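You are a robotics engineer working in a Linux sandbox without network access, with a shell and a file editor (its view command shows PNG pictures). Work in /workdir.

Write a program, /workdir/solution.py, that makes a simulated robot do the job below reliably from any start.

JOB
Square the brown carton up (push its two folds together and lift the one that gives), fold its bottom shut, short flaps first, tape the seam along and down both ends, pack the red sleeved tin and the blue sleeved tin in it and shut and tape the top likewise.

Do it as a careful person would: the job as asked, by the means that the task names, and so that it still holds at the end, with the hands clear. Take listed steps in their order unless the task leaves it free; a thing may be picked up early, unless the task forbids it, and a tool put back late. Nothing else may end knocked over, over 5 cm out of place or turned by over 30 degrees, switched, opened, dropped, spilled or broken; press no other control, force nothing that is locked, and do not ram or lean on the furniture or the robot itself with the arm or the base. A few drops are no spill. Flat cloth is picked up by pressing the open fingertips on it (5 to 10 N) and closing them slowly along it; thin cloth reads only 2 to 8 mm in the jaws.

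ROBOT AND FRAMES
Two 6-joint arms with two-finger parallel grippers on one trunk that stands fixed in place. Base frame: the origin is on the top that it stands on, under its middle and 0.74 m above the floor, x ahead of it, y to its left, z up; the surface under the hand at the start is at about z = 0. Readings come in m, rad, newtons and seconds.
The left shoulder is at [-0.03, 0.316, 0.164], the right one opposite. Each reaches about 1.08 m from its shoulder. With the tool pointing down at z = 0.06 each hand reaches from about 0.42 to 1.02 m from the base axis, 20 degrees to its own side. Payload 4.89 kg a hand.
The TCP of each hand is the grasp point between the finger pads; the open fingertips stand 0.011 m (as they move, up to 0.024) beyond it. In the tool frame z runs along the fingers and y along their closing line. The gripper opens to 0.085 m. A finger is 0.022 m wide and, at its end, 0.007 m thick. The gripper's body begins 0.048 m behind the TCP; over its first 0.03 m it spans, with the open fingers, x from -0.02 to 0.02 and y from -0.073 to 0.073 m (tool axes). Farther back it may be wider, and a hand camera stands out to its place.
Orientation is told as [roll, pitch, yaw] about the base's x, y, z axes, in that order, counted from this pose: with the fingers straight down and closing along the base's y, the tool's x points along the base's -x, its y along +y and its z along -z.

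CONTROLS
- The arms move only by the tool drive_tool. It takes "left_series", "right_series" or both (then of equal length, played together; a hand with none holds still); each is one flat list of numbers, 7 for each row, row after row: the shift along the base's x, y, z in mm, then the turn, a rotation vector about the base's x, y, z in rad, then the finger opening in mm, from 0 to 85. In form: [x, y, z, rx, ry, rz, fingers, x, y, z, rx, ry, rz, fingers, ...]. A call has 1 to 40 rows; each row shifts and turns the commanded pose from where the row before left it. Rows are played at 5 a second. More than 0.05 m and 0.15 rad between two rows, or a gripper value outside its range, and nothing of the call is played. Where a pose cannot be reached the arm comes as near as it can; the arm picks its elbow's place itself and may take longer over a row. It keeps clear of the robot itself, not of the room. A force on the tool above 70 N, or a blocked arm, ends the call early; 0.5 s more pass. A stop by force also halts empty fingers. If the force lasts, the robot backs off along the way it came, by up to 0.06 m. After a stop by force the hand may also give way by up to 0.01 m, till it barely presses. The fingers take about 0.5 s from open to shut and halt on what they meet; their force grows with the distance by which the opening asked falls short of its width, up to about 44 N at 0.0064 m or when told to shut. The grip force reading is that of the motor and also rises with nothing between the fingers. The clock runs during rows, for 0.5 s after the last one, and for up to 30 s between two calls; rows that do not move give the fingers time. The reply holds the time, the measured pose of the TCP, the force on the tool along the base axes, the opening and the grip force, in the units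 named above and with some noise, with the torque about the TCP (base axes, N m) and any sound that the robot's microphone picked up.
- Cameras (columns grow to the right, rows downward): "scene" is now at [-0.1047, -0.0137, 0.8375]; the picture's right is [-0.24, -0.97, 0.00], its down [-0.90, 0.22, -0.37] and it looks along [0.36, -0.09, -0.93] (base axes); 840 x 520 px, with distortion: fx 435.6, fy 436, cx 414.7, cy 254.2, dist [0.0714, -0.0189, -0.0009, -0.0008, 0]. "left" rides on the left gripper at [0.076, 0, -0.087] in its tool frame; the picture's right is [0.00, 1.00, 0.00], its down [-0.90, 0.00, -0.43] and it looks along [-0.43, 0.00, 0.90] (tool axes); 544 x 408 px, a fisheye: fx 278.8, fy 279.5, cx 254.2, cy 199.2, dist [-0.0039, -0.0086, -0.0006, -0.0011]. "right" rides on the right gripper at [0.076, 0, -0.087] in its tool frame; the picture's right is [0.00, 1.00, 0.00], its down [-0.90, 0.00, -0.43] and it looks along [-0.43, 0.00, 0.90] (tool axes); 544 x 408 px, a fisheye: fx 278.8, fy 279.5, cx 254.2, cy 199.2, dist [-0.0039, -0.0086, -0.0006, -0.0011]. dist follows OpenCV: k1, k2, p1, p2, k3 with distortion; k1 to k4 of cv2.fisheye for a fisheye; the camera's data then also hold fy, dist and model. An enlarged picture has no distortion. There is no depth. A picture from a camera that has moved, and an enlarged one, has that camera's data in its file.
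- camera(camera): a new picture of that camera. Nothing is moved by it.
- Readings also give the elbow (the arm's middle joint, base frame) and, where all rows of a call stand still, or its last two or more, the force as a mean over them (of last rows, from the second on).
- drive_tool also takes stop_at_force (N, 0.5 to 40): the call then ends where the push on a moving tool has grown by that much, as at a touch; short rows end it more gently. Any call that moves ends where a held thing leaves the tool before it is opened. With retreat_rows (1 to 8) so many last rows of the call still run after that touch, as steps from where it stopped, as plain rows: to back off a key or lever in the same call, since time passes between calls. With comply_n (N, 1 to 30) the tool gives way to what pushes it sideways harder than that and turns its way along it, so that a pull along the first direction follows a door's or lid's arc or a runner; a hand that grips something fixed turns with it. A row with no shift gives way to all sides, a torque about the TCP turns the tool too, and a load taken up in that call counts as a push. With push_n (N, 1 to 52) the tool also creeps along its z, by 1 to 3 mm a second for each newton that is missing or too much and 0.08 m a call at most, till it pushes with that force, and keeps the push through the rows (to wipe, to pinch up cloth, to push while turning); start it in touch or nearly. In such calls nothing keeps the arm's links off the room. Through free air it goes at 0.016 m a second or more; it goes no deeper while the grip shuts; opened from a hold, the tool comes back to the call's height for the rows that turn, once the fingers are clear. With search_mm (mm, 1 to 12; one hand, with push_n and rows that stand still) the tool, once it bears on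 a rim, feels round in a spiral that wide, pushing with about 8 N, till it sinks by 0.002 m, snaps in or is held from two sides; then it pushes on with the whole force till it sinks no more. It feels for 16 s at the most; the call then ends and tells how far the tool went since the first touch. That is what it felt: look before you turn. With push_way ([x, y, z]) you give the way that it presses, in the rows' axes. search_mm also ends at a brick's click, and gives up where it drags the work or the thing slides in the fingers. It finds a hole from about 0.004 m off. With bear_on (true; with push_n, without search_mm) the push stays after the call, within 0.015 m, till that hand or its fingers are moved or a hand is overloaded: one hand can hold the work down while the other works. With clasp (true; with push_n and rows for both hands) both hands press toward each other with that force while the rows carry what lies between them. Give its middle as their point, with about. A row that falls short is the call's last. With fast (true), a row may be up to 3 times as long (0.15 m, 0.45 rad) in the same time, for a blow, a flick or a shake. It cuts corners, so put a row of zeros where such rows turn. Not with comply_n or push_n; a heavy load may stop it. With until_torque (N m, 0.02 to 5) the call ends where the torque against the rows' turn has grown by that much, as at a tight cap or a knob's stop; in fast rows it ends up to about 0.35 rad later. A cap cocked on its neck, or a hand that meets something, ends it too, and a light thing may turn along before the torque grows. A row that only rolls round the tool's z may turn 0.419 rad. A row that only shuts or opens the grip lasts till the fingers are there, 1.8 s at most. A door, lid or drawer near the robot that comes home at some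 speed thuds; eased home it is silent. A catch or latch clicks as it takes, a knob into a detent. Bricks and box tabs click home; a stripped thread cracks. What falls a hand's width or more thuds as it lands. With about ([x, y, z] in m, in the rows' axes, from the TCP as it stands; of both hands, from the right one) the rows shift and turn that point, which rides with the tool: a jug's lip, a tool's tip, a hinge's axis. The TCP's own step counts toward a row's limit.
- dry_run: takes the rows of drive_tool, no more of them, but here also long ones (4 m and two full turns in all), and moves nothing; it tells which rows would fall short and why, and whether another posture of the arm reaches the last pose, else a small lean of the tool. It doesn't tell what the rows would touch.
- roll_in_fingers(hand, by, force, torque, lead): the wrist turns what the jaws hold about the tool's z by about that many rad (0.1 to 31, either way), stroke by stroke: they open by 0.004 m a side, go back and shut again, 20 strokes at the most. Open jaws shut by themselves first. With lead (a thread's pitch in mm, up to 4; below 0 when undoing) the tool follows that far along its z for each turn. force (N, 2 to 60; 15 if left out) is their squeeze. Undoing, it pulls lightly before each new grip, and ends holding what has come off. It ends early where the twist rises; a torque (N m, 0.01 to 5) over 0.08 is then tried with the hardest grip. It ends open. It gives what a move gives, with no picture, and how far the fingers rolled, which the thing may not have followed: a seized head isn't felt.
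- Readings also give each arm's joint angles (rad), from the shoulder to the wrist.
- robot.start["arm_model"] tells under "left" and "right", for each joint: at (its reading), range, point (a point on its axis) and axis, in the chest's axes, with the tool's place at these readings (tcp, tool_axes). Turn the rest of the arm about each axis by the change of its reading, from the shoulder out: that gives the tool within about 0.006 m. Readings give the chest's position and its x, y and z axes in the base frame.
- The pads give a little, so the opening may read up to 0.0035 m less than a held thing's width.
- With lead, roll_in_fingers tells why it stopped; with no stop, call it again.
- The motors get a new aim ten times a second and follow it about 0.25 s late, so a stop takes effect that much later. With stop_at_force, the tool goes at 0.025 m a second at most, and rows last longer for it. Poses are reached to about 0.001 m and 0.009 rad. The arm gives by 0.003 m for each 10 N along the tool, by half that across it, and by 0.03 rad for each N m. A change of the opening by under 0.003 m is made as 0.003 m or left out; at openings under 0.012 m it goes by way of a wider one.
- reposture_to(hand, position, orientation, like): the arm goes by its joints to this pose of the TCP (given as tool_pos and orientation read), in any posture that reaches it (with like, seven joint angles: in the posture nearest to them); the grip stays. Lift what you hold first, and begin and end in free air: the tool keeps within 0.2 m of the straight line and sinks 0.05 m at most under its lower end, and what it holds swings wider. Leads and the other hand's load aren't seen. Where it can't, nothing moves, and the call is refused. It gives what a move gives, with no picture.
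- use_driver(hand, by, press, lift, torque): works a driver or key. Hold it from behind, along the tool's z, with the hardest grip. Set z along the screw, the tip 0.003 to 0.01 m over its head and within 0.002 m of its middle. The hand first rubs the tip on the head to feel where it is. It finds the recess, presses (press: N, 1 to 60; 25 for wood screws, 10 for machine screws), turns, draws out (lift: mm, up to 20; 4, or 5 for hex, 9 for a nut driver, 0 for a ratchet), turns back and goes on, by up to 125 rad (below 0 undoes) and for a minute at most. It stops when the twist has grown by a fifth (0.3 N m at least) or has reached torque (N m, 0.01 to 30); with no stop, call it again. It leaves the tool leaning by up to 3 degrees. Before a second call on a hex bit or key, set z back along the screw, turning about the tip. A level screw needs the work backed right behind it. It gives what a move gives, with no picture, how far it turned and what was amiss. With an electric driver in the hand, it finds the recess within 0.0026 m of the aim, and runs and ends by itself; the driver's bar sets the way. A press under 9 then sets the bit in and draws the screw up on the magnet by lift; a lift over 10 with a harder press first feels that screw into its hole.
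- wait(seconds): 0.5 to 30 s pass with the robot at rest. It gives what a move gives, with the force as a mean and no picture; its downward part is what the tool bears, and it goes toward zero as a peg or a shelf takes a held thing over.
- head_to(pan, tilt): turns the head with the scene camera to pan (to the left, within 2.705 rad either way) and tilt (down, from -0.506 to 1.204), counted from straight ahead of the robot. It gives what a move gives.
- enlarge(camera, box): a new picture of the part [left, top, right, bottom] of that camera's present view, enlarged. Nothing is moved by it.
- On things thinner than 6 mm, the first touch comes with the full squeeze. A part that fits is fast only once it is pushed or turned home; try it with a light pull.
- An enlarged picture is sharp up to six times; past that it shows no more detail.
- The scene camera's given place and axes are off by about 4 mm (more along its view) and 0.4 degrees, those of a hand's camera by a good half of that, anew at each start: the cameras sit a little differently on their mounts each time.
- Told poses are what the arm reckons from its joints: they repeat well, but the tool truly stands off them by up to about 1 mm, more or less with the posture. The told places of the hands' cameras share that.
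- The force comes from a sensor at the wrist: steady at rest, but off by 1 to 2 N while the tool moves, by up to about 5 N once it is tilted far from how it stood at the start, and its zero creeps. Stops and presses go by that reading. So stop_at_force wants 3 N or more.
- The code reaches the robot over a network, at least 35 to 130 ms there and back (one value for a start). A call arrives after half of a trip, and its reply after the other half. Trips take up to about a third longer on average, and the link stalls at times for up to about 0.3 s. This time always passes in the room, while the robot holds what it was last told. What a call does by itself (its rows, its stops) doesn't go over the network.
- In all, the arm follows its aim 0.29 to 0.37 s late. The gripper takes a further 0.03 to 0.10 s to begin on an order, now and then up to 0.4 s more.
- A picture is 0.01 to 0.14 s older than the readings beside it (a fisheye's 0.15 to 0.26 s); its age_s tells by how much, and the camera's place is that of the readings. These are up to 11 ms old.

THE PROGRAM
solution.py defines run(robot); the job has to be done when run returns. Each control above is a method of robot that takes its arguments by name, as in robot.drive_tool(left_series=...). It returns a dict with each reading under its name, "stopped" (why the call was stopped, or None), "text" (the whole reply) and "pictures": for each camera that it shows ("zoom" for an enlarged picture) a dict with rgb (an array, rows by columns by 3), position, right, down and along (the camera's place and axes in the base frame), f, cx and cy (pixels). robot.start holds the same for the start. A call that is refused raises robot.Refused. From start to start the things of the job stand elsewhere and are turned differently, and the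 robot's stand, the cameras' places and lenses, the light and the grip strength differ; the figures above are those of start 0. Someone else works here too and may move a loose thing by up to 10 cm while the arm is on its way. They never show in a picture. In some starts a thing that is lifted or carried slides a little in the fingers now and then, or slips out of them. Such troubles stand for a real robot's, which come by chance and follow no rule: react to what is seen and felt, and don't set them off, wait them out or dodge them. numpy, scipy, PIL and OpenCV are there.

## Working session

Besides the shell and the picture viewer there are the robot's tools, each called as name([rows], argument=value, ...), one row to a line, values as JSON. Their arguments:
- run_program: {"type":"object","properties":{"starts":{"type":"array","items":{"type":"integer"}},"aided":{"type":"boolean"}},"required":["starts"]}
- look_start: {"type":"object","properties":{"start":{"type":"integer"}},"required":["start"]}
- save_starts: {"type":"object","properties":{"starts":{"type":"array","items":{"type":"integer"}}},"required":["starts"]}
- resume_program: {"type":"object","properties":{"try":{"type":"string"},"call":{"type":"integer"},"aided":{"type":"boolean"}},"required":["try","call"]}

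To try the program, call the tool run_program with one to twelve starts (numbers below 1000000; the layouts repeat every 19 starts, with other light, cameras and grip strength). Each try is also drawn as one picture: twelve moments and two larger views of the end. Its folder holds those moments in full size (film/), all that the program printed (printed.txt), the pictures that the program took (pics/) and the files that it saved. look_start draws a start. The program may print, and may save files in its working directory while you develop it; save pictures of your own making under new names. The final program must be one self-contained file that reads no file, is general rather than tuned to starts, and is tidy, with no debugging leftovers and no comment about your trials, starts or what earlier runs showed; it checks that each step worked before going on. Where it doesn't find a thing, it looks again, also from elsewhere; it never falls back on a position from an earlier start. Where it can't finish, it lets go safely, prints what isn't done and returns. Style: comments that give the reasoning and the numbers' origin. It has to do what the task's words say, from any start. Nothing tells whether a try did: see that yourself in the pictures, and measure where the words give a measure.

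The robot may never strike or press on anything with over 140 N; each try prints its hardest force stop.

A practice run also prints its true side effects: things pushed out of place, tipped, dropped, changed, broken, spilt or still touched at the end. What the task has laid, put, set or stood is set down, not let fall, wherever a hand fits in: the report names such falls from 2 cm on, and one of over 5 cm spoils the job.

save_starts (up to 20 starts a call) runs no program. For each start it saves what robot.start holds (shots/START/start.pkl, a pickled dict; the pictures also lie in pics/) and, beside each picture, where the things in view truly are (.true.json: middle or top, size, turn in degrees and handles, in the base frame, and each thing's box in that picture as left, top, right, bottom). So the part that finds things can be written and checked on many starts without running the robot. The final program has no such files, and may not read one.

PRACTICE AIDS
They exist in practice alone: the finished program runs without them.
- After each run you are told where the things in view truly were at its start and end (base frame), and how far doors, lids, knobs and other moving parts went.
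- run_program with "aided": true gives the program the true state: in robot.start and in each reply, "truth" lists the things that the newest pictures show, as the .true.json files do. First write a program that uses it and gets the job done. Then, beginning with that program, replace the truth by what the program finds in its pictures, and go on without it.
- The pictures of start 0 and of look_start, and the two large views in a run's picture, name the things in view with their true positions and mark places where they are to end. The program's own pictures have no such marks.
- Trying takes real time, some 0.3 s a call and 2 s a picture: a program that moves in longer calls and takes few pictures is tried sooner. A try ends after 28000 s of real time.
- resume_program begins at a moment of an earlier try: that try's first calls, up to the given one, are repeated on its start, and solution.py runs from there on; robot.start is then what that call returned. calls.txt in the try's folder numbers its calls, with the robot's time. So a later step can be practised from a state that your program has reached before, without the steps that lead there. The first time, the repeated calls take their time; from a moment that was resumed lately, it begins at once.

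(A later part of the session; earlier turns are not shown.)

```bash
cd /workdir; grep -n -A6 "^def clasp" runs/022_start1/solution.py; cat runs/022_start1/printed.txt | cut -c1-260 | head -20; cat /tmp/s6.py | head -12; cat runs/021_start1/printed.txt | cut -c1-200
```

```text
206:def clasp(h,c,lam,psi,op,d):
207-    n=Y if h=='right' else -Y
208-    z=n*np.cos(rad(lam))+(-Z*np.cos(rad(psi))+X*np.sin(rad(psi)))*np.sin(rad(lam)); R=frame(z,-n)
209-    return at(c-n*(0.104-d),R,sup(R,op,n))
210-def run(robot):
211-    b=Bot(robot); A=np.array; c=A([0.3,-0.028,0.079])
212-    L=lambda c,psi,d: clasp('left',c,58,psi,60,d); R=lambda c,d: clasp('right',c,55,-25,0,d)
clasp t=62 |l p[298,95,90] F[-0.6,6.0,-1.0] M[-0.29,-0.05,-0.13] w60.5 |r p[307,-154,91] F[1.3,-5.2,-0.4] M[0.03,0.12,0.02] w0.0
up t=63 |l p[297,95,110] F[-0.8,5.0,-2.4] M[-0.17,-0.1,-0.1] w60.5 |r p[307,-154,111] F[1.5,-4.9,-1.9] M[0.1,0.16,0.05] w0.0
 bb=0 bt=0 bw=90 fb=0 ft=0 lb=-0 lt=-0 lw=90 rb=-0 rt=-0 rw=90 [[0.3, -0.028, 0.022], -90.0, 0]
rolled t=67 |l p[291,95,144] F[-0.6,3.9,0.5] M[-0.14,-0.1,-0.07] w60.5 |r p[287,-154,153] F[1.6,-4.2,-1.9] M[-0.02,0.19,0.12] w0.0
 bb=0 bt=0 bw=92 fb=0 ft=0 lb=-0 lt=-0 lw=88 rb=-0 rt=-0 rw=88 [[0.204, -0.026, 0.14], -89.0, 89]
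down t=68 |l p[290,95,129] F[-0.8,4.6,0.7] M[-0.15,-0.08,0.0] w60.5 |r p[287,-154,138] F[1.4,-4.5,0.8] M[-0.1,0.05,0.05] w0.0
 bb=0 bt=0 bw=92 fb=0 ft=1 lb=-0 lt=-0 lw=88 rb=-0 rt=-0 rw=88 [[0.203, -0.026, 0.127], -89.0, 90]
f30 t=77 |l p[281,68,245] F[-0.4,6.0,-0.9] M[-0.09,-0.03,0.01] w0.0 |r p[281,-124,245] F[0.3,-4.7,-0.7] M[-0.09,0.0,0.03] w0.0
 bb=0 bt=0 bw=92 fb=0 ft=1 lb=26 lt=-0 lw=88 rb=27 rt=-0 rw=88 [[0.203, -0.026, 0.127], -90.0, 90]
f60 t=80 |l p[281,46,227] F[-0.4,2.4,1.8] M[-0.22,-0.04,-0.01] w0.0 |r p[281,-102,228] F[0.9,-3.5,1.6] M[0.07,0.01,0.0] w0.0
 bb=0 bt=0 bw=92 fb=0 ft=0 lb=54 lt=-0 lw=88 rb=54 rt=-0 rw=88 [[0.203, -0.026, 0.126], -90.0, 90]
f90 t=84 |l p[281,16,208] F[-1.6,3.8,2.3] M[-0.2,-0.1,0.02] w0.0 |r p[282,-72,208] F[0.9,-2.6,2.5] M[-0.02,0.11,0.04] w0.0
 bb=0 bt=0 bw=92 fb=0 ft=0 lb=82 lt=-0 lw=88 rb=82 rt=-0 rw=88 [[0.203, -0.026, 0.126], -90.0, 90]
f130 t=88 |l p[281,25,171] F[-0.3,-2.4,1.3] M[-0.16,-0.14,0.04] w0.0 |r p[281,-81,171] F[0.6,2.9,1.8] M[0.05,0.08,0.03] w0.0
 bb=0 bt=0 bw=92 fb=0 ft=0 lb=122 lt=-0 lw=88 rb=122 rt=-0 rw=88 [[0.203, -0.026, 0.126], -90.0, 90]
 bb=0 bt=0 bw=92 fb=0 ft=0 lb=72 lt=-0 lw=88 rb=71 rt=-0 rw=88 [[0.203, -0.026, 0.127], -90.0, 90]
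import sys; sys.path.insert(0,'dev'); from kin import *
import itertools
ROOM=[leafbox(0.44,-0.25,0.27),(T([0.82,0,0.5]),np.array([0.1,2,1]))]
def path(c,s,top):
    P=[(c-s*0.1165+Z*z,5) for z in(top-0.055,top-0.03,top)]+[(c+s*a+Z*(top+0.0125),ph) for a,ph in((-0.1,8),(-0.07,10),(-0.02,20),(0.02,25),(0.06,30),(0.1,40))]+[(c+s*0.1165+Z*z,48) for z in(top,top-0.03,top-0.055)]+[(c+s*0.125+Z*(top-0.055),30)]
    return np.array([gunpose(p,s,rad(ph)) for p,ph in P])
def best(h,c,g,beta,cam,top):
    s=np.array([np.cos(rad(g)),np.sin(rad(g)),0])
    o='left' if h=='right' else 'right'; G=path(c,s,top); q,k,P,R=ARM(h,G@grasp(beta,cam,-0.06),0.025,1,ROOM)
    gp=G[:,None,:3,:3]@GUNB[:,:3,None]; gp=gp[...,0]+G[:,None,:3,3]
    kg=min([(sdf(gp,*b)-GUNB[:,3]).min() for b in ROOM]+[(SEG(gp[:,:,None],gp[:,:,None],POST[0],POST[1])-POST[2]-GUNB[:,3,None]).min()])
    k0=min(k.min(),kg)
90 t=23 |l p[300,92,25] F[-0.9,4.1,-2.2] M[-0.19,-0.12,0.03] w50.4 |r p[300,-145,171] F[0.2,-2.7,3.3] M[0.13,0.09,0.0] w50.4
 left_wall=92.3 right_wall=92.3 left_top=0.0 left_bottom=0.0 back_wall=87.7 right_top=-0.0 right_bottom=-0.0 back_top=0.0 back_bottom=0.0 front_top=0.0 front_bottom=0.1 {'centre': [0.3, -0.03, 0.005],
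press t=24 |l p[300,92,25] F[-0.7,3.4,-1.8] M[-0.14,-0.09,0.03] w50.4 |r p[301,-145,171] F[-0.9,-2.7,12.0] M[0.25,0.21,0.03] w50.8
 left_wall=92.6 right_wall=92.6 left_top=0.0 left_bottom=0.0 back_wall=87.4 right_top=-0.0 right_bottom=-0.0 back_top=0.0 back_bottom=0.0 front_top=0.0 front_bottom=0.1 {'centre': [0.3, -0.03, 0.005],
left off t=28 |l p[299,248,165] F[-0.3,0.4,-1.2] M[-0.11,-0.02,0.0] w50.4 |r p[301,-145,171] F[-0.9,-2.4,12.2] M[0.26,0.21,0.02] w50.8
 right_wall=90.5 back_wall=89.5 right_top=-0.0 right_bottom=-0.0 back_top=0.0 back_bottom=0.0 left_wall=90.5 left_bottom=0.0 left_top=0.0 front_top=0.1 {'centre': [0.3, -0.03, 0.002], 'size': [0.2, 0.
110 t=30 |r p[300,-93,162] F[0.1,0.4,7.2] M[0.2,0.07,-0.09] w50.4
 right_wall=110.7 back_wall=69.3 right_top=-0.0 right_bottom=-0.0 back_top=0.0 back_bottom=0.0 left_wall=110.7 front_top=0.1 left_bottom=0.0 front_bottom=0.1 left_top=0.0 {'centre': [0.3, -0.03, 0.002
125 t=33 |r p[300,-59,144] F[1.5,-0.4,1.6] M[0.18,0.06,-0.02] w50.0
 right_wall=126.2 back_wall=53.8 right_top=-0.0 right_bottom=-0.0 back_top=0.0 back_bottom=0.0 left_wall=126.2 front_top=0.1 front_bottom=0.1 left_bottom=0.0 left_top=0.0 {'centre': [0.3, -0.03, 0.002
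135 t=34 |r p[300,-40,129] F[0.3,-3.1,4.4] M[0.12,0.1,0.01] w50.4
 right_wall=135.0 right_top=-0.0 right_bottom=-0.0 back_wall=45.0 back_top=0.0 back_bottom=0.0 front_top=0.1 front_bottom=0.1 left_wall=135.0 left_bottom=0.0 left_top=0.0 {'centre': [0.3, -0.029, 0.00
wait t=40 |r p[300,-40,129] F[0.7,-2.1,4.4] M[0.14,0.14,0.03] w50.4
back t=46 |r p[300,-192,208] F[0.3,0.3,-0.4] M[-0.06,0.04,0.0] w50.0
 right_wall=90.8 right_top=-0.0 right_bottom=-0.0 back_wall=89.2 back_top=0.0 back_bottom=0.0 front_top=0.1 front_bottom=0.1 left_wall=90.8 left_bottom=-0.0 left_top=-0.0 {'centre': [0.3, -0.028, 0.00
 right_wall=90.8 right_top=-0.0 right_bottom=-0.0 back_wall=89.2 left_wall=90.8 back_top=0.0 back_bottom=0.0 left_bottom=-0.0 left_top=-0.0 {'centre': [0.3, -0.028, 0.002], 'size': [0.2, 0.101, 0.004]
```

```bash
cd /workdir; cat > /tmp/q2.py <<'EOF'
import sys; sys.path.insert(0,"/workdir/dev")
from lay import *
cam=np.array([-0.1,0,0.84])
for h,ys in(('right',np.arange(-0.75,0.1,0.03)),('left',np.arange(-0.1,0.5,0.03))):
    G=np.array([(x,y,0) for x in np.arange(0.08,0.62,0.03) for y in ys]); res=[]
    for q0 in np.arange(-2.6,0.7,0.2):
      for q1 in np.arange(-1.0,0.9,0.2):
        for q2 in np.arange(1.0,2.4,0.3):
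            q=np.array([q0,q1,q2,q1+q2,1.571,0]); M=FK(h,q)
            if M[2,3]<0.33 or M[0,3]>0.55: continue
            A,B,r=CAPS(h,q,M,0.085)
            if SELF(A,B,r)<0.02: continue
            d=(SEG(A[None],B[None],cam+0*G[:,None],G[:,None])-r-0.01).min(1)
            res.append(((d<0).mean().round(3),np.round(q[:3],1).tolist(),M[:3,3].round(2).tolist(),G[d<0].max(0)[:2].round(2).tolist() if (d<0).any() else 0))
    res.sort(key=lambda r:r[0])
    seen=set()
    for r in res:
        if r[1][0] not in seen: seen.add(r[1][0]); print(h,r)
EOF
python3 /tmp/q2.py
```

```text
right (np.float64(0.06), [0.6, -1.0, 1.0], [-0.23, -0.45, 0.54], [0.17, -0.36])
right (np.float64(0.067), [0.4, -1.0, 1.0], [-0.23, -0.4, 0.54], [0.17, -0.3])
right (np.float64(0.082), [0.2, -1.0, 1.0], [-0.22, -0.34, 0.54], [0.17, -0.27])
right (np.float64(0.096), [0.0, -1.0, 1.0], [-0.2, -0.29, 0.54], [0.17, -0.24])
right (np.float64(0.113), [-0.2, -1.0, 1.0], [-0.17, -0.24, 0.54], [0.23, -0.24])
right (np.float64(0.118), [-2.6, -0.0, 1.0], [-0.24, -0.76, 0.56], [0.29, -0.39])
right (np.float64(0.123), [-0.4, -0.6, 1.0], [0.12, -0.3, 0.63], [0.26, -0.27])
right (np.float64(0.131), [-2.4, -0.0, 1.0], [-0.17, -0.81, 0.56], [0.35, -0.39])
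right (np.float64(0.142), [-0.6, -0.6, 1.0], [0.15, -0.32, 0.63], [0.29, -0.27])
right (np.float64(0.143), [-2.2, 0.2, 1.0], [-0.16, -0.94, 0.48], [0.35, -0.39])
right (np.float64(0.156), [-2.0, 0.2, 1.0], [-0.05, -0.98, 0.48], [0.41, -0.39])
right (np.float64(0.174), [-1.8, 0.4, 1.0], [0.04, -1.09, 0.38], [0.41, -0.39])
right (np.float64(0.189), [-1.6, 0.4, 1.0], [0.17, -1.08, 0.38], [0.44, -0.39])
right (np.float64(0.211), [-1.4, 0.4, 1.0], [0.3, -1.04, 0.38], [0.5, -0.39])
right (np.float64(0.212), [-0.8, -0.6, 1.0], [0.16, -0.34, 0.63], [0.32, -0.21])
right (np.float64(0.234), [-1.2, 0.4, 1.0], [0.42, -0.98, 0.38], [0.56, -0.36])
right (np.float64(0.26), [-1.0, 0.4, 1.0], [0.52, -0.9, 0.38], [0.62, -0.33])
left (np.float64(0.024), [-2.6, -1.0, 1.0], [0.35, 0.4, 0.54], [0.14, 0.47])
left (np.float64(0.024), [-2.4, -0.6, 1.0], [0.14, 0.53, 0.63], [0.14, 0.47])
left (np.float64(0.026), [-2.2, -0.4, 1.0], [0.08, 0.62, 0.64], [0.17, 0.47])
left (np.float64(0.026), [0.6, -1.0, 1.0], [-0.23, 0.45, 0.54], [0.14, 0.47])
left (np.float64(0.029), [-2.0, -0.4, 1.0], [0.12, 0.62, 0.64], [0.2, 0.47])
left (np.float64(0.037), [-1.8, -0.4, 1.0], [0.16, 0.6, 0.64], [0.29, 0.47])
left (np.float64(0.039), [0.4, -1.0, 1.0], [-0.23, 0.4, 0.54], [0.14, 0.47])
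left (np.float64(0.055), [-1.6, -0.2, 1.0], [0.19, 0.72, 0.61], [0.35, 0.47])
left (np.float64(0.063), [0.2, -1.0, 1.0], [-0.22, 0.34, 0.54], [0.17, 0.47])
left (np.float64(0.079), [-1.4, -0.2, 1.0], [0.24, 0.69, 0.61], [0.38, 0.47])
left (np.float64(0.082), [0.0, -1.0, 1.0], [-0.2, 0.29, 0.54], [0.17, 0.47])
left (np.float64(0.097), [-1.2, -0.2, 1.0], [0.29, 0.65, 0.61], [0.38, 0.47])
left (np.float64(0.105), [-0.2, -1.0, 1.0], [-0.17, 0.24, 0.54], [0.23, 0.47])
left (np.float64(0.113), [-1.0, 0.4, 1.0], [0.52, 0.9, 0.38], [0.35, 0.47])
left (np.float64(0.121), [-0.4, -0.6, 1.0], [0.12, 0.3, 0.63], [0.26, 0.47])
left (np.float64(0.129), [-0.6, -0.4, 1.0], [0.26, 0.4, 0.64], [0.32, 0.47])
left (np.float64(0.134), [-0.8, -0.0, 1.0], [0.46, 0.64, 0.56], [0.38, 0.47])
```

```bash
mkdir -p /workdir/src; cd /workdir; cat runs/018_start1/printed.txt | cut -c1-150 | grep "t=" | head -5; cat > src/a_geo.py <<'EOF'
"""Erect a flat carton, tape its bottom, pack two tins in it, and tape its top.

Lengths are in metres, design angles in degrees, joint angles in radians. A pose is a 4 x 4 matrix
in the base frame. The file goes from geometry over the arms and the cameras to the job's steps.
"""
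from itertools import product

import cv2
import numpy as np
from scipy.optimize import least_squares
from scipy.spatial.transform import Rotation

X, Y, Z = np.eye(3)


class Trouble(Exception):
    """A step did not do what it should have done."""


# --------------------------------------------------------------------------------------- geometry

def sin(angle):
    return np.sin(np.radians(angle))


def cos(angle):
    return np.cos(np.radians(angle))


def dot(a, b):
    return (a * b).sum(-1)


def norm(v):
    return np.linalg.norm(v, axis=-1)


def unit(v):
    return v / np.asarray(norm(v))[..., None]


def turn(axis, angle):
    return Rotation.from_rotvec(axis * np.radians(angle)).as_matrix()


def axes(z, x):
    """The rotation whose z axis is z and whose x axis is as near to x as it can be."""
    z = unit(z)
    x = unit(x - z * (x @ z))
    return np.column_stack([x, np.cross(z, x), z])


def pose(point, rotation=np.eye(3)):
    result = np.eye(4)
    result[:3, :3], result[:3, 3] = rotation, point
    return result


def on_table(x, y, yaw):
    return pose([x, y, 0], turn(Z, yaw))


def table_place(frame):
    """x, y and yaw of a pose."""
    return np.array([frame[0, 3], frame[1, 3], np.degrees(np.arctan2(frame[1, 0], frame[0, 0]))])


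def placed(local, point, rotation):
    """The pose with this rotation that has its own point `local` at `point`."""
    return pose(point - rotation @ local, rotation)


def raised(frame, height):
    return pose(Z * height) @ frame


def drawn_back(tool, distance):
    return tool @ pose(-Z * distance)


def inverse(frame):
    return np.linalg.inv(frame)


def apply(frames, points):
    """Points (n x 3, or one) given in one pose or in a stack of poses, in the base frame."""
    points = np.asarray(points, float)
    origin = frames[..., None, :3, 3] if points.ndim > 1 else frames[..., :3, 3]
    return points @ np.swapaxes(frames[..., :3, :3], -1, -2) + origin


def twist(a, b):
    return Rotation.from_matrix(b[:3, :3] @ a[:3, :3].T).as_rotvec()


def apart(a, b):
    """Distance and angle (rad) between two poses."""
    return norm(b[:3, 3] - a[:3, 3]), norm(twist(a, b))


def blend(a, b, share):
    return pose(a[:3, 3] + (b[:3, 3] - a[:3, 3]) * share,
                Rotation.from_rotvec(twist(a, b) * share).as_matrix() @ a[:3, :3])


def wrapped(angle, period=360):
    return (angle + period / 2) % period - period / 2


def sweep(first, last, step):
    """Both ends and even steps of at most `step` between them."""
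    return np.linspace(first, last, int(np.ceil(abs(last - first) / step)) + 1)


def segment_distance(a, b, c, d):
    """Least distance between the segments a-b and c-d."""
    u, v, w = b - a, d - c, a - c
    uu, uv, vv, uw, vw = dot(u, u) + 1e-12, dot(u, v), dot(v, v) + 1e-12, dot(u, w), dot(v, w)
    s = np.clip((uv * vw - vv * uw) / (uu * vv - uv * uv + 1e-14), 0, 1)
    t = np.clip((uv * s + vw) / vv, 0, 1)
    s = np.clip((uv * t - uw) / uu, 0, 1)
    return norm(w + s[..., None] * u - t[..., None] * v)


def block_distance(points, frame, half):
    """Distance of points from a block given by its middle's pose and half sizes; below 0 inside."""
    outside = np.abs((points - frame[:3, 3]) @ frame[:3, :3]) - half
    return norm(np.maximum(outside, 0)) + np.minimum(outside.max(-1), 0)


def ball_distance(balls, others):
    """For each set of balls (n x k x 4: centre, radius), its least distance from the other balls."""
    flat, others = balls.reshape(-1, 4), others.reshape(-1, 4)
    a, b = flat[:, :3], others[:, :3]
    gaps = np.sqrt(np.maximum(dot(a, a)[:, None] + dot(b, b) - 2 * a @ b.T, 0)) - others[:, 3]
    return (gaps.min(1) - flat[:, 3]).reshape(len(balls), -1).min(1)


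def find_path(clearance, start, goal, spread, margin):
    """Corners of a path between two points of a configuration space, by two random trees.

    clearance maps points to the room left there. The path keeps `margin`, except near its ends,
    which may be tighter; `spread` is the scale of each coordinate.
    """
    ends = clearance(np.array([start, goal]))

    def length(step):
        return norm(step / spread)

    def is_free(a, b):
        points = np.linspace(a, b, int(length(b - a) / 0.05) + 2)
        ramp = np.minimum(ends[0] + 0.02 * length(points - start), ends[1] + 0.02 * length(points - goal))
        return (clearance(points) > np.minimum(margin, ramp - 0.002)).all()

    def nearest(tree, point):
        return tree[length(np.array([branch[-1] for branch in tree]) - point).argmin()]

    if is_free(start, goal):
        return [start, goal]
    chance = np.random.default_rng(0)
    trees = [[start]], [[goal]]
    for count in range(3000):
        grown, other = trees[count % 2], trees[1 - count % 2]
        point = start + (goal - start) * chance.random() + chance.normal(0, spread)
        branch = nearest(grown, point)
        point = branch[-1] + (point - branch[-1]) * min(1, 0.7 / length(point - branch[-1]))
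        if not is_free(branch[-1], point):
            continue
        grown.append(branch + [point])
        rest = nearest(other, point)
        if is_free(point, rest[-1]):
            path = (grown[-1] + rest[::-1])[::-1 if count % 2 else 1]
            corners, at = [start], 0
            while at < len(path) - 1:
                at = next(k for k in range(len(path) - 1, at, -1) if k == at + 1 or is_free(path[at], path[k]))
                corners.append(path[at])
            return corners
    raise Trouble("no free way")


EOF
cat > src/b_arm.py <<'EOF'
# ------------------------------------------------------------------------------------------- arms

SHUT, OPEN = 0.0, 0.085
TOOL_DOWN = np.diag([-1.0, 1.0, -1.0])   # the tool's axes where roll, pitch and yaw read zero

# The right arm's lengths and ranges, as in the robot's arm_model; the left one is its mirror image.
SHOULDER = np.array([0.06, -0.42, 0.164])
UPPER_ARM, FOREARM, SIDE_STEP, WRIST, HAND = 0.425, 0.392, 0.134, 0.1, 0.242
JOINT_LOW = np.array([-2.967, -1.658, 0.035, -1.152, 0.25, -3.054])   # 5th: off the wrist's singularity
JOINT_HIGH = np.array([2.967, 1.955, 2.862, 4.765, 2.89, 3.054])
FOLDED_BACK = np.array([0.1, -0.9, 1.3, 0.4, 1.571, 0.0])   # out of the scene camera's view of the table

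# An arm as capsules: base, shoulder, upper arm, elbow, forearm, three wrist parts, the gripper's
# links, its fingertips, the camera and the block opposite it. Against the room each is a row of balls.
RADII = np.array([0.06, 0.06, 0.05, 0.055, 0.038, 0.04, 0.04, 0.04, 0.024, 0.012, 0.02, 0.026])
LINKS, FINGERS = 8, 9
BALL_COUNTS = [2, 2, 8, 3, 9, 4, 4, 4, 5, 4, 2, 1]
BALL_PART = np.repeat(np.arange(len(RADII)), BALL_COUNTS)
BALL_SHARE = np.concatenate([np.linspace(0, 1, count) for count in BALL_COUNTS])[:, None]
# Parts that can meet, with the gap at which the controller starts to hold them apart.
PAIR_A, PAIR_B, PAIR_GAP = map(np.array, zip(
    *[(a, b, 0.036 if a < LINKS else 0.032 if a == LINKS else 0.022) for a in range(5, 12) for b in range(3)],
    *[(a, b, 0.03) for a in range(7, 12) for b in (3, 4)], (4, 0, 0.03), (4, 1, 0.03)))
# The head's post, its foot and its bracket, as capsules.
POST_FROM = np.array([[0, 0, 0.1], [0, 0, 0], [0.05, 0, 0.09]])
POST_TO = np.array([[-0.12, 0, 0.8], [0, 0, 0.05], [-0.06, 0, 0.09]])
POST_RADII = np.array([0.03, 0.055, 0.03])


def fingertip(rotation, opening, towards):
    """In the tool frame, the point of the fingertips that lies farthest in a direction."""
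    reach = np.interp(opening, [0, 0.03, 0.05, 0.07, 0.085], [0.024, 0.0236, 0.0215, 0.017, 0.011])
    corners = np.array([[x, side * (opening / 2 + y), reach]
                        for x in (-0.011, 0.011) for y in (0, 0.007) for side in (1, -1)])
    along = corners @ rotation.T @ towards
    return corners[along > along.max() - 1e-4].mean(0)


def touching(point, rotation, opening, towards):
    """The tool pose whose fingertips, pushing in a direction, just touch a point."""
    return placed(fingertip(rotation, opening, towards), point, rotation)


def leaning(away, lean, camera):
    """A hand that comes from above, its wrist leant in the direction `away`, its camera on one side."""
    return axes(-Z * cos(lean) - away * sin(lean), camera)


class Arm:
    """One arm: its geometry, its last readings and what it was last told."""

    def __init__(self, side):
        self.side = side
        self.mirror = np.diag([1, -1 if side == "left" else 1, 1, 1.0])
        self.aim = None             # the commanded pose; rows are steps from it
        self.opening = OPEN
        self.load = np.zeros((0, 4))   # what the hand holds, as balls in the tool frame

    def read(self, reply):
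        def reading(name):
            return np.array(reply[f"{self.side}_{name}"])

        self.tool = pose(reading("tool_pos"), Rotation.from_euler("xyz", reading("orientation")).as_matrix() @ TOOL_DOWN)
        self.joints = np.delete(reading("joint angles"), 2)   # the third of the seven is a dummy
        self.force, self.torque, self.width = reading("wrist_force"), reading("wrist_torque"), reading("grip_width")

    def solve(self, tools):
        """Joint angles for tool poses (elbow up, wrist unflipped), and which of the poses are in reach."""
        tools = self.mirror @ tools @ self.mirror
        x, z = tools[..., :3, 0], tools[..., :3, 2]
        wrist = tools[..., :3, 3] - HAND * z - SHOULDER
        radius = norm(wrist[..., :2])
        pan = wrapped(np.arctan2(wrist[..., 1], wrist[..., 0]) - np.arcsin(np.minimum(SIDE_STEP / radius, 1)), 2 * np.pi)
        ahead = np.stack([np.cos(pan), np.sin(pan), 0 * pan], -1)
        bend = np.arccos(np.clip(dot(z, np.cross(Z, ahead)), -1, 1))
        pitch = np.arctan2(-dot(z, ahead), -z[..., 2])
        link = ahead * np.cos(pitch)[..., None] - Z * np.sin(pitch)[..., None]
        out, up = dot(wrist - WRIST * link, ahead), (wrist - WRIST * link)[..., 2]
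        cosine = (out ** 2 + up ** 2 - UPPER_ARM ** 2 - FOREARM ** 2) / (2 * UPPER_ARM * FOREARM)
        elbow = np.arccos(np.clip(cosine, -1, 1))
        lift = np.arctan2(out, up) - np.arctan2(FOREARM * np.sin(elbow), UPPER_ARM + FOREARM * np.cos(elbow))
        middle = (JOINT_LOW[3] + JOINT_HIGH[3]) / 2
        nod = middle + wrapped(lift + elbow - pitch - middle, 2 * np.pi)
        roll = np.arctan2(dot(np.cross(x, link), z), -dot(link, x))
        return np.stack([pan, lift, elbow, nod, bend, roll], -1), (radius > SIDE_STEP) & (np.abs(cosine) < 1)

    def shape(self, joints, opening=OPEN):
        """The tool poses at these joint angles, and both ends of each capsule."""
        pan, lift, elbow, nod, bend, roll = (joints[..., k, None] for k in range(6))
        ahead = X * np.cos(pan) + Y * np.sin(pan)
        aside = np.cross(Z, ahead)
        upper = Z * np.cos(lift) + ahead * np.sin(lift)
        fore = Z * np.cos(lift + elbow) + ahead * np.sin(lift + elbow)
        pitch = lift + elbow - nod
        link = ahead * np.cos(pitch) - Z * np.sin(pitch)
        z = aside * np.cos(bend) - (Z * np.cos(pitch) + ahead * np.sin(pitch)) * np.sin(bend)
        x = -link * np.cos(roll) - np.cross(z, link) * np.sin(roll)
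        base = SHOULDER + 0 * ahead
        knee = base + 0.007 * aside + UPPER_ARM * upper
        first = knee + FOREARM * fore
        second = first + (SIDE_STEP - 0.007) * aside
        third = second + WRIST * link
        tools = np.zeros(joints.shape[:-1] + (4, 4))
        tools[..., :3, :], tools[..., 3, 3] = np.stack([x, np.cross(z, x), z, third + HAND * z], -1), 1
        tip = opening / 2 + 0.003
        capsules = [(base - 0.1 * Z, base + 0.02 * Z), (base + 0.038 * aside, base + 0.158 * aside),
                    (base + 0.138 * aside, base + 0.138 * aside + 0.4 * upper),
                    (knee + 0.02 * aside, knee + 0.14 * aside), (knee + 0.01 * fore, knee + 0.39 * fore),
                    (first - 0.02 * aside, first + 0.12 * aside), (second - 0.01 * link, second + 0.11 * link),
                    (third - 0.02 * z, third + 0.11 * z)]
        capsules += [(apply(tools, a), apply(tools, b)) for a, b in (
            ([0, -0.05, -0.05], [0, 0.05, -0.05]), ([0, -tip, 0.002], [0, tip, 0.002]),
            ([0.05, 0, -0.112], [0.083, 0, -0.1]), ([-0.04, 0, -0.103], [-0.04, 0, -0.103]))]
        starts, ends = (np.stack(points, -2) @ self.mirror[:3, :3] for points in zip(*capsules))
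        return self.mirror @ tools @ self.mirror, starts, ends

    def body(self, joints, opening, load):
        """The arm with its load as balls, and its room from its own parts, the post and its joints' ends."""
        tools, a, b = self.shape(joints, opening)
        own = segment_distance(a[..., PAIR_A, :], b[..., PAIR_A, :], a[..., PAIR_B, :], b[..., PAIR_B, :])
        own = (own - RADII[PAIR_A] - RADII[PAIR_B] - PAIR_GAP).min(-1)
        centres = np.concatenate([a[..., BALL_PART, :] * (1 - BALL_SHARE) + b[..., BALL_PART, :] * BALL_SHARE,
                                  apply(tools, load[:, :3])], -2)
        radii = np.concatenate([RADII[BALL_PART], load[:, 3]]) + 0 * centres[..., 0]
        post = segment_distance(centres[..., None, :], centres[..., None, :], POST_FROM, POST_TO) - POST_RADII
        limits = np.minimum(joints - JOINT_LOW, JOINT_HIGH - joints).min(-1) * 0.2   # 0.05 rad counts as 1 cm
        # The gaps between own parts already hold the controller's margin, so 0 there is as good as 1 cm.
        room = np.minimum(np.minimum(own + 0.01, limits), (post.min(-1) - radii).min(-1))
        return np.concatenate([centres, radii[..., None]], -1), room

    def balls(self):
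        return self.body(self.joints, self.opening, self.load)[0]


class Move:
    """One way to do something with one hand: the tool's poses, and whatever names that way."""

    def __init__(self, poses, way=None):
        self.poses, self.way = list(poses), way


EOF
```

```text
sq t=10 |l p[291,212,24] F[-2.3,11.0,-0.5] M[0.01,-0.09,0.04] w50.4 |r p[339,-164,29] F[1.2,-10.5,-1.0] M[-0.11,-0.01,0.03] w50.0
10 t=12 |l p[291,213,24] F[-2.1,12.5,-0.5] M[0.08,-0.08,0.05] w50.4 |r p[338,-162,50] F[1.7,-12.6,-0.7] M[-0.13,0.03,0.05] w50.0
60 t=17 |l p[291,211,23] F[-0.5,5.3,-2.1] M[-0.06,-0.03,0.06] w50.4 |r p[329,-89,153] F[0.9,-3.8,2.0] M[0.01,0.04,-0.02] w50.4
slid t=20 |l p[300,96,26] F[0.0,2.5,-2.4] M[-0.11,0.0,0.03] w50.4 |r p[301,-211,153] F[0.0,-1.2,-0.7] M[-0.06,0.05,0.05] w50.4
80 t=22 |l p[300,99,25] F[-0.5,4.1,-2.0] M[-0.04,-0.06,0.06] w50.4 |r p[301,-162,168] F[-0.4,-3.8,7.1] M[0.09,0.13,-0.01] w50.4
```

```bash
cd /workdir; python3 - <<'EOF'
s=open('src/b_arm.py').read()
s=s.replace("return self.body(self.joints, self.opening, self.load)[0]","return self.body(self.joints, self.width, self.load)[0]")
s=s.replace("self.load = np.zeros((0, 4))   # what","self.load = NO_LOAD         # what").replace("SHUT, OPEN = 0.0, 0.085\n","SHUT, OPEN = 0.0, 0.085\nNO_LOAD = np.zeros((0, 4))\n")
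s+='''MAP_LOW, MAP_STEP, MAP_SHAPE = np.array([-0.2, -1.2]), 0.005, (190, 380)   # the table map's corner, cell, x by y
CLUTTER_HEIGHT = 0.06   # other things on the bench, leaflets apart, are no taller
PLENTY = 0.03           # more room than this makes a move no better


class Cell:
    """Both arms in their room: chooses among moves, finds ways and drives."""

    def __init__(self, robot):
        self.robot = robot
        self.left, self.right = self.arms = Arm("left"), Arm("right")
        self.blocks = {}                      # by name, lists of (pose, half sizes) to keep clear of
        self.clutter = np.zeros(MAP_SHAPE)    # each map cell's distance from anything but bare table
        self.heard = ""
        self.note(robot.start)
        for arm in self.arms:
            arm.aim = arm.tool

    def note(self, reply):
        for arm in self.arms:
            arm.read(reply)
        self.heard += str(reply.get("heard") or "")

    def other(self, arm):
        return self.right if arm is self.left else self.left

    def room_at(self, balls, skip=()):
        """Each ball's room from the clutter and from all blocks but those named."""
        centres = balls[..., :3]
        cell = np.clip(np.rint((centres[..., :2] - MAP_LOW) / MAP_STEP).astype(int), 0, np.array(MAP_SHAPE) - 1)
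        room = np.hypot(self.clutter[cell[..., 0], cell[..., 1]], np.maximum(centres[..., 2] - CLUTTER_HEIGHT, 0))
        for name, blocks in self.blocks.items():
            for block in () if name in skip else blocks:
                room = np.minimum(room, block_distance(centres, *block))
        return room - balls[..., 3]

    def arm_room(self, arm, joints, opening, load, work=None):
        """An arm's balls and least room at these joint angles; its gripper and load may touch `work`."""
        balls, own = arm.body(joints, opening, load)
        part = np.concatenate([BALL_PART, np.full(len(load), FINGERS)])
        room = self.room_at(balls, [work])
        room = np.where(part == FINGERS, room + 0.01, np.minimum(room, balls[..., 2] - balls[..., 3] + 0.01))
        for block in self.blocks.get(work, ()):   # the work's place is known well, so less room will do
            near = block_distance(balls[..., :3], *block) - balls[..., 3] + 0.01
            room = np.where((part == LINKS) | (part == FINGERS), room, np.minimum(room, near))
        return balls, np.minimum(own, room[..., part > 1].min(-1))   # base and shoulder cannot give way

    def rate(self, arm, moves, opening, load=NO_LOAD, work=None):
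        """For each move, the arm's balls along it and its least room."""
        joints, reached = arm.solve(np.array([move.poses for move in moves]))
        balls, room = self.arm_room(arm, joints, opening, load, work)
        smooth = np.abs(np.diff(joints, axis=1)).max((1, 2), initial=0) < 2.5   # no joint has to go round
        return balls, np.where(reached.all(1) & smooth, room.min(1), -1)

    @staticmethod
    def merit(room):
        """Room counts up to PLENTY; earlier moves in a list are liked a little better."""
        return np.minimum(room, PLENTY) - np.linspace(0, 0.008, len(room))

    def choose(self, arm, moves, opening, load=NO_LOAD, work=None, beside=None):
        """The roomiest of the moves; `beside` are the balls of the other arm while it is made."""
        balls, room = self.rate(arm, moves, opening, load, work)
        if beside is not None:
            room = np.minimum(room, ball_distance(balls, beside) - 0.005)
        best = np.where(room > 0, self.merit(room), room - 1).argmax()
        if room[best] <= 0:
            raise Trouble(f"the {arm.side} arm has no room to work on the {work}")
        return moves[best]

    def choose_pair(self, left_moves, left_opening, right_moves, right_opening, work):
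        """The roomiest pair of moves for both hands at once."""
        lefts, left_room = self.rate(self.left, left_moves, left_opening, work=work)
        rights, right_room = self.rate(self.right, right_moves, right_opening, work=work)
        best, pair = -np.inf, None
        usable = np.flatnonzero(right_room > 0)
        for k in np.argsort(-self.merit(left_room))[:12] if len(usable) else ():
            room = np.minimum(right_room, left_room[k])
            room[usable] = np.minimum(room[usable], ball_distance(rights[usable], lefts[k]) - 0.005)
            merit = np.where(room > 0, self.merit(room) - 0.008 * k / len(left_moves), -np.inf)
            if merit.max() > best:
                best, pair = merit.max(), {self.left: left_moves[k], self.right: right_moves[merit.argmax()]}
        if pair is None:
            raise Trouble(f"the arms have no room to work on the {work} together")
        return pair

    def drive(self, paths, step=0.045, swing=0.14, guard=None, settle=False):
        """Take hands through lists of poses in step, at most `step` m and `swing` rad a row.

        With `guard` (N) an unexpected touch ends the move. `settle` ends it with still rows, so
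        that the force is read as a mean.
        """
        rows = {arm: [arm.aim] for arm in paths}
        for k in range(max(map(len, paths.values()))):
            goals = {arm: path[min(k, len(path) - 1)] for arm, path in paths.items()}
            count = int(max((apart(rows[arm][-1], goal) / np.array([step, swing])).max()
                            for arm, goal in goals.items()) - 1e-6) + 1
            for arm, goal in goals.items():
                rows[arm] += [blend(rows[arm][-1], goal, (n + 1) / count) for n in range(count)]
        series = {}
        for arm, poses in rows.items():
            poses += poses[-1:] * 3 * settle
            series[arm] = np.array([[*(b[:3, 3] - a[:3, 3]) * 1000, *twist(a, b), arm.opening * 1000]
                                    for a, b in zip(poses, poses[1:])])
        for first in range(0, max(map(len, series.values())), 40):
            call = {f"{arm.side}_series": part[first:first + 40].ravel().tolist() for arm, part in series.items()}
            reply = self.robot.drive_tool(**call, **({"stop_at_force": guard} if guard else {}))
            self.note(reply)
            for arm, poses in rows.items():
                arm.aim = poses[min(first + 40, len(poses) - 1)]
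                if reply["stopped"] or f"{arm.side} hand out of reach" in reply["text"]:
                    arm.aim = arm.tool   # after either, the controller goes on from where the tool is
                if apart(arm.aim, arm.tool)[0] > 0.02:
                    raise Trouble(f"the {arm.side} arm fell short")
            if reply["stopped"]:
                raise Trouble(f"a move was stopped ({reply['stopped']})")

    def grip(self, arm, opening):
        arm.opening = opening
        self.drive({arm: [arm.aim]}, settle=True)

    def wait(self, seconds):
        self.note(self.robot.wait(seconds=seconds))

    def press(self, arm, direction, force, give, unloaded):
        """Creep until the tool pushes with `force` N; it yields by `give` m per N; `unloaded` reads as none."""
        for _ in range(8):
            missing = force - (unloaded - arm.force) @ direction
            if abs(missing) < 0.7 + 0.1 * force:
                return
            self.drive({arm: [pose(direction * np.clip(missing * give, -0.006, 0.006)) @ arm.aim]}, 0.003, settle=True)
        raise Trouble(f"the {arm.side} hand found nothing to press on")

    def way_to(self, arm, goal, opening):
        """Tool poses that take an arm through free air to the joint angles `goal`."""
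        other = self.other(arm).balls()

        def clearance(joints):
            balls, room = self.arm_room(arm, joints, max(opening, arm.width), arm.load)
            # A wrist over its own base would leave the first joint's angle open for the controller.
            reach = (UPPER_ARM * np.sin(joints[:, 1]) + FOREARM * np.sin(joints[:, 1] + joints[:, 2])
                     + WRIST * np.cos(joints[:, 1] + joints[:, 2] - joints[:, 3]))
            return np.min([room, ball_distance(balls, other) - 0.01, reach - 0.05], 0)

        if clearance(goal[None])[0] < -0.012:
            raise Trouble(f"the {arm.side} arm's goal is not free")
        corners = find_path(clearance, arm.joints, goal, np.full(6, 0.7), 0.018)
        poses = [arm.tool]
        for a, b in zip(corners, corners[1:]):
            fine = arm.shape(np.linspace(a, b, int(np.abs(b - a).max() / 0.01) + 2))[0]
            for this, following in zip(fine, fine[1:]):
                if (apart(poses[-1], following) > np.array([0.044, 0.135])).any():
                    poses.append(this)
            poses += [fine[-1]] * 2   # a still row keeps the arm from cutting the corner
        return poses[1:]

    def travel(self, arm, goal, opening=None):
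        """Go through free air to a tool pose; an idle other arm makes way if it must."""
        joints = arm.solve(goal)[0]
        arm.opening = arm.opening if opening is None else opening
        try:
            poses = self.way_to(arm, joints, arm.opening)
        except Trouble:
            if self.other(arm).engaged:
                raise
            self.fold_back(self.other(arm))
            poses = self.way_to(arm, joints, arm.opening)
        # Counting the rows from where the tool is, rather than from its aim, cancels the arm's sag.
        arm.aim = arm.tool
        self.drive({arm: poses[:-1] + [goal]})
        arm.aim = arm.tool

    def travel_both(self, moves, left_opening, right_opening):
        """Bring both hands to the first poses of their moves."""
        self.travel(self.left, moves[self.left].poses[0], left_opening)
        self.left.engaged = True
        self.travel(self.right, moves[self.right].poses[0], right_opening)
        self.left.engaged = False

    def fold_back(self, *arms):
        """Take arms out of the way and out of the scene camera's view."""
        for arm in sorted(arms, key=lambda arm: -arm.tool[2, 3]):
            if np.abs(arm.joints - FOLDED_BACK)[:5].max() > 0.1:
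                poses = self.way_to(arm, FOLDED_BACK, arm.opening)
                arm.aim = arm.tool
                self.drive({arm: poses})


'''
s=s.replace("        self.opening = OPEN\n","        self.opening = OPEN\n        self.engaged = False        # True while it has to stay where it is\n")
open('src/b_arm.py','w').write(s)
EOF
python3 - <<'EOF'
import numpy as np
for q in ([0.1,-0.9,1.3,0.4],[0.1,-0.7,1.3,0.6],[0.1,-0.8,1.4,0.6],[0.1,-0.8,1.45,0.65]):
    print(0.425*np.sin(q[1])+0.392*np.sin(q[1]+q[2])+0.1*np.cos(q[1]+q[2]-q[3]))
EOF
```

```text
-0.08026194640668943
0.04754733249483528
0.016463510938556664
0.0323567324162303
```

```bash
cd /workdir; cat > /tmp/q2.py <<'EOF'
import sys; sys.path.insert(0,"/workdir/dev")
from lay import *
import itertools
cam=np.array([-0.1,0,0.84])
h='right'; G=np.array([(x,y,0) for x in np.arange(0.08,0.56,0.03) for y in np.arange(-0.72,0.1,0.03)]); res=[]
for q0,q1,q2,a,q4 in itertools.product(np.arange(-0.6,0.5,0.2),np.arange(-0.9,0.1,0.1),np.arange(1.0,2.0,0.15),(0,-0.5),(1.571,2.2)):
    q=np.array([q0,q1,q2,q1+q2-a,q4,0]); M=FK(h,q)
    if M[2,3]<0.33 or M[0,3]>0.5 or 0.425*np.sin(q1)+0.392*np.sin(q1+q2)+0.1*np.cos(a)<0.13: continue
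    A,B,r=CAPS(h,q,M,0.085)
    if SELF(A,B,r)<0.02: continue
    d=(SEG(A[None],B[None],cam+0*G[:,None],G[:,None])-r-0.01).min(1)
    res.append((float((d<0).mean().round(3)),np.round(q[:5],2).tolist(),M[:3,3].round(2).tolist(),G[d<0].max(0)[:2].round(2).tolist()))
res.sort(key=lambda r:r[0]); seen=set()
for r in res:
    k=(r[1][0],r[1][4])
    if k not in seen: seen.add(k); print(r)
EOF
python3 /tmp/q2.py
```

```text
(0.078, [0.4, -0.8, 1.9, 1.6, 2.2], [0.27, -0.34, 0.51], [0.17, -0.3])
(0.078, [0.4, -0.6, 1.45, 1.35, 1.57], [0.25, -0.2, 0.61], [0.17, -0.3])
(0.095, [0.2, -0.8, 1.9, 1.6, 2.2], [0.28, -0.38, 0.51], [0.17, -0.27])
(0.095, [0.2, -0.7, 1.75, 1.55, 1.57], [0.3, -0.24, 0.52], [0.17, -0.27])
(0.111, [0.0, -0.8, 1.9, 1.6, 2.2], [0.29, -0.43, 0.51], [0.17, -0.24])
(0.111, [0.0, -0.7, 1.75, 1.55, 1.57], [0.33, -0.29, 0.52], [0.17, -0.24])
(0.13, [-0.2, -0.8, 1.9, 1.1, 2.2], [0.2, -0.46, 0.44], [0.23, -0.24])
(0.13, [-0.2, -0.8, 1.9, 1.6, 1.57], [0.33, -0.34, 0.47], [0.23, -0.24])
(0.143, [-0.4, -0.6, 1.45, 0.85, 1.57], [0.25, -0.36, 0.53], [0.26, -0.27])
(0.143, [-0.4, -0.6, 1.45, 1.35, 2.2], [0.27, -0.52, 0.65], [0.26, -0.27])
(0.164, [-0.6, -0.8, 1.9, 1.1, 2.2], [0.17, -0.51, 0.44], [0.29, -0.27])
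(0.164, [-0.6, -0.8, 1.9, 1.6, 1.57], [0.34, -0.45, 0.47], [0.29, -0.27])
```

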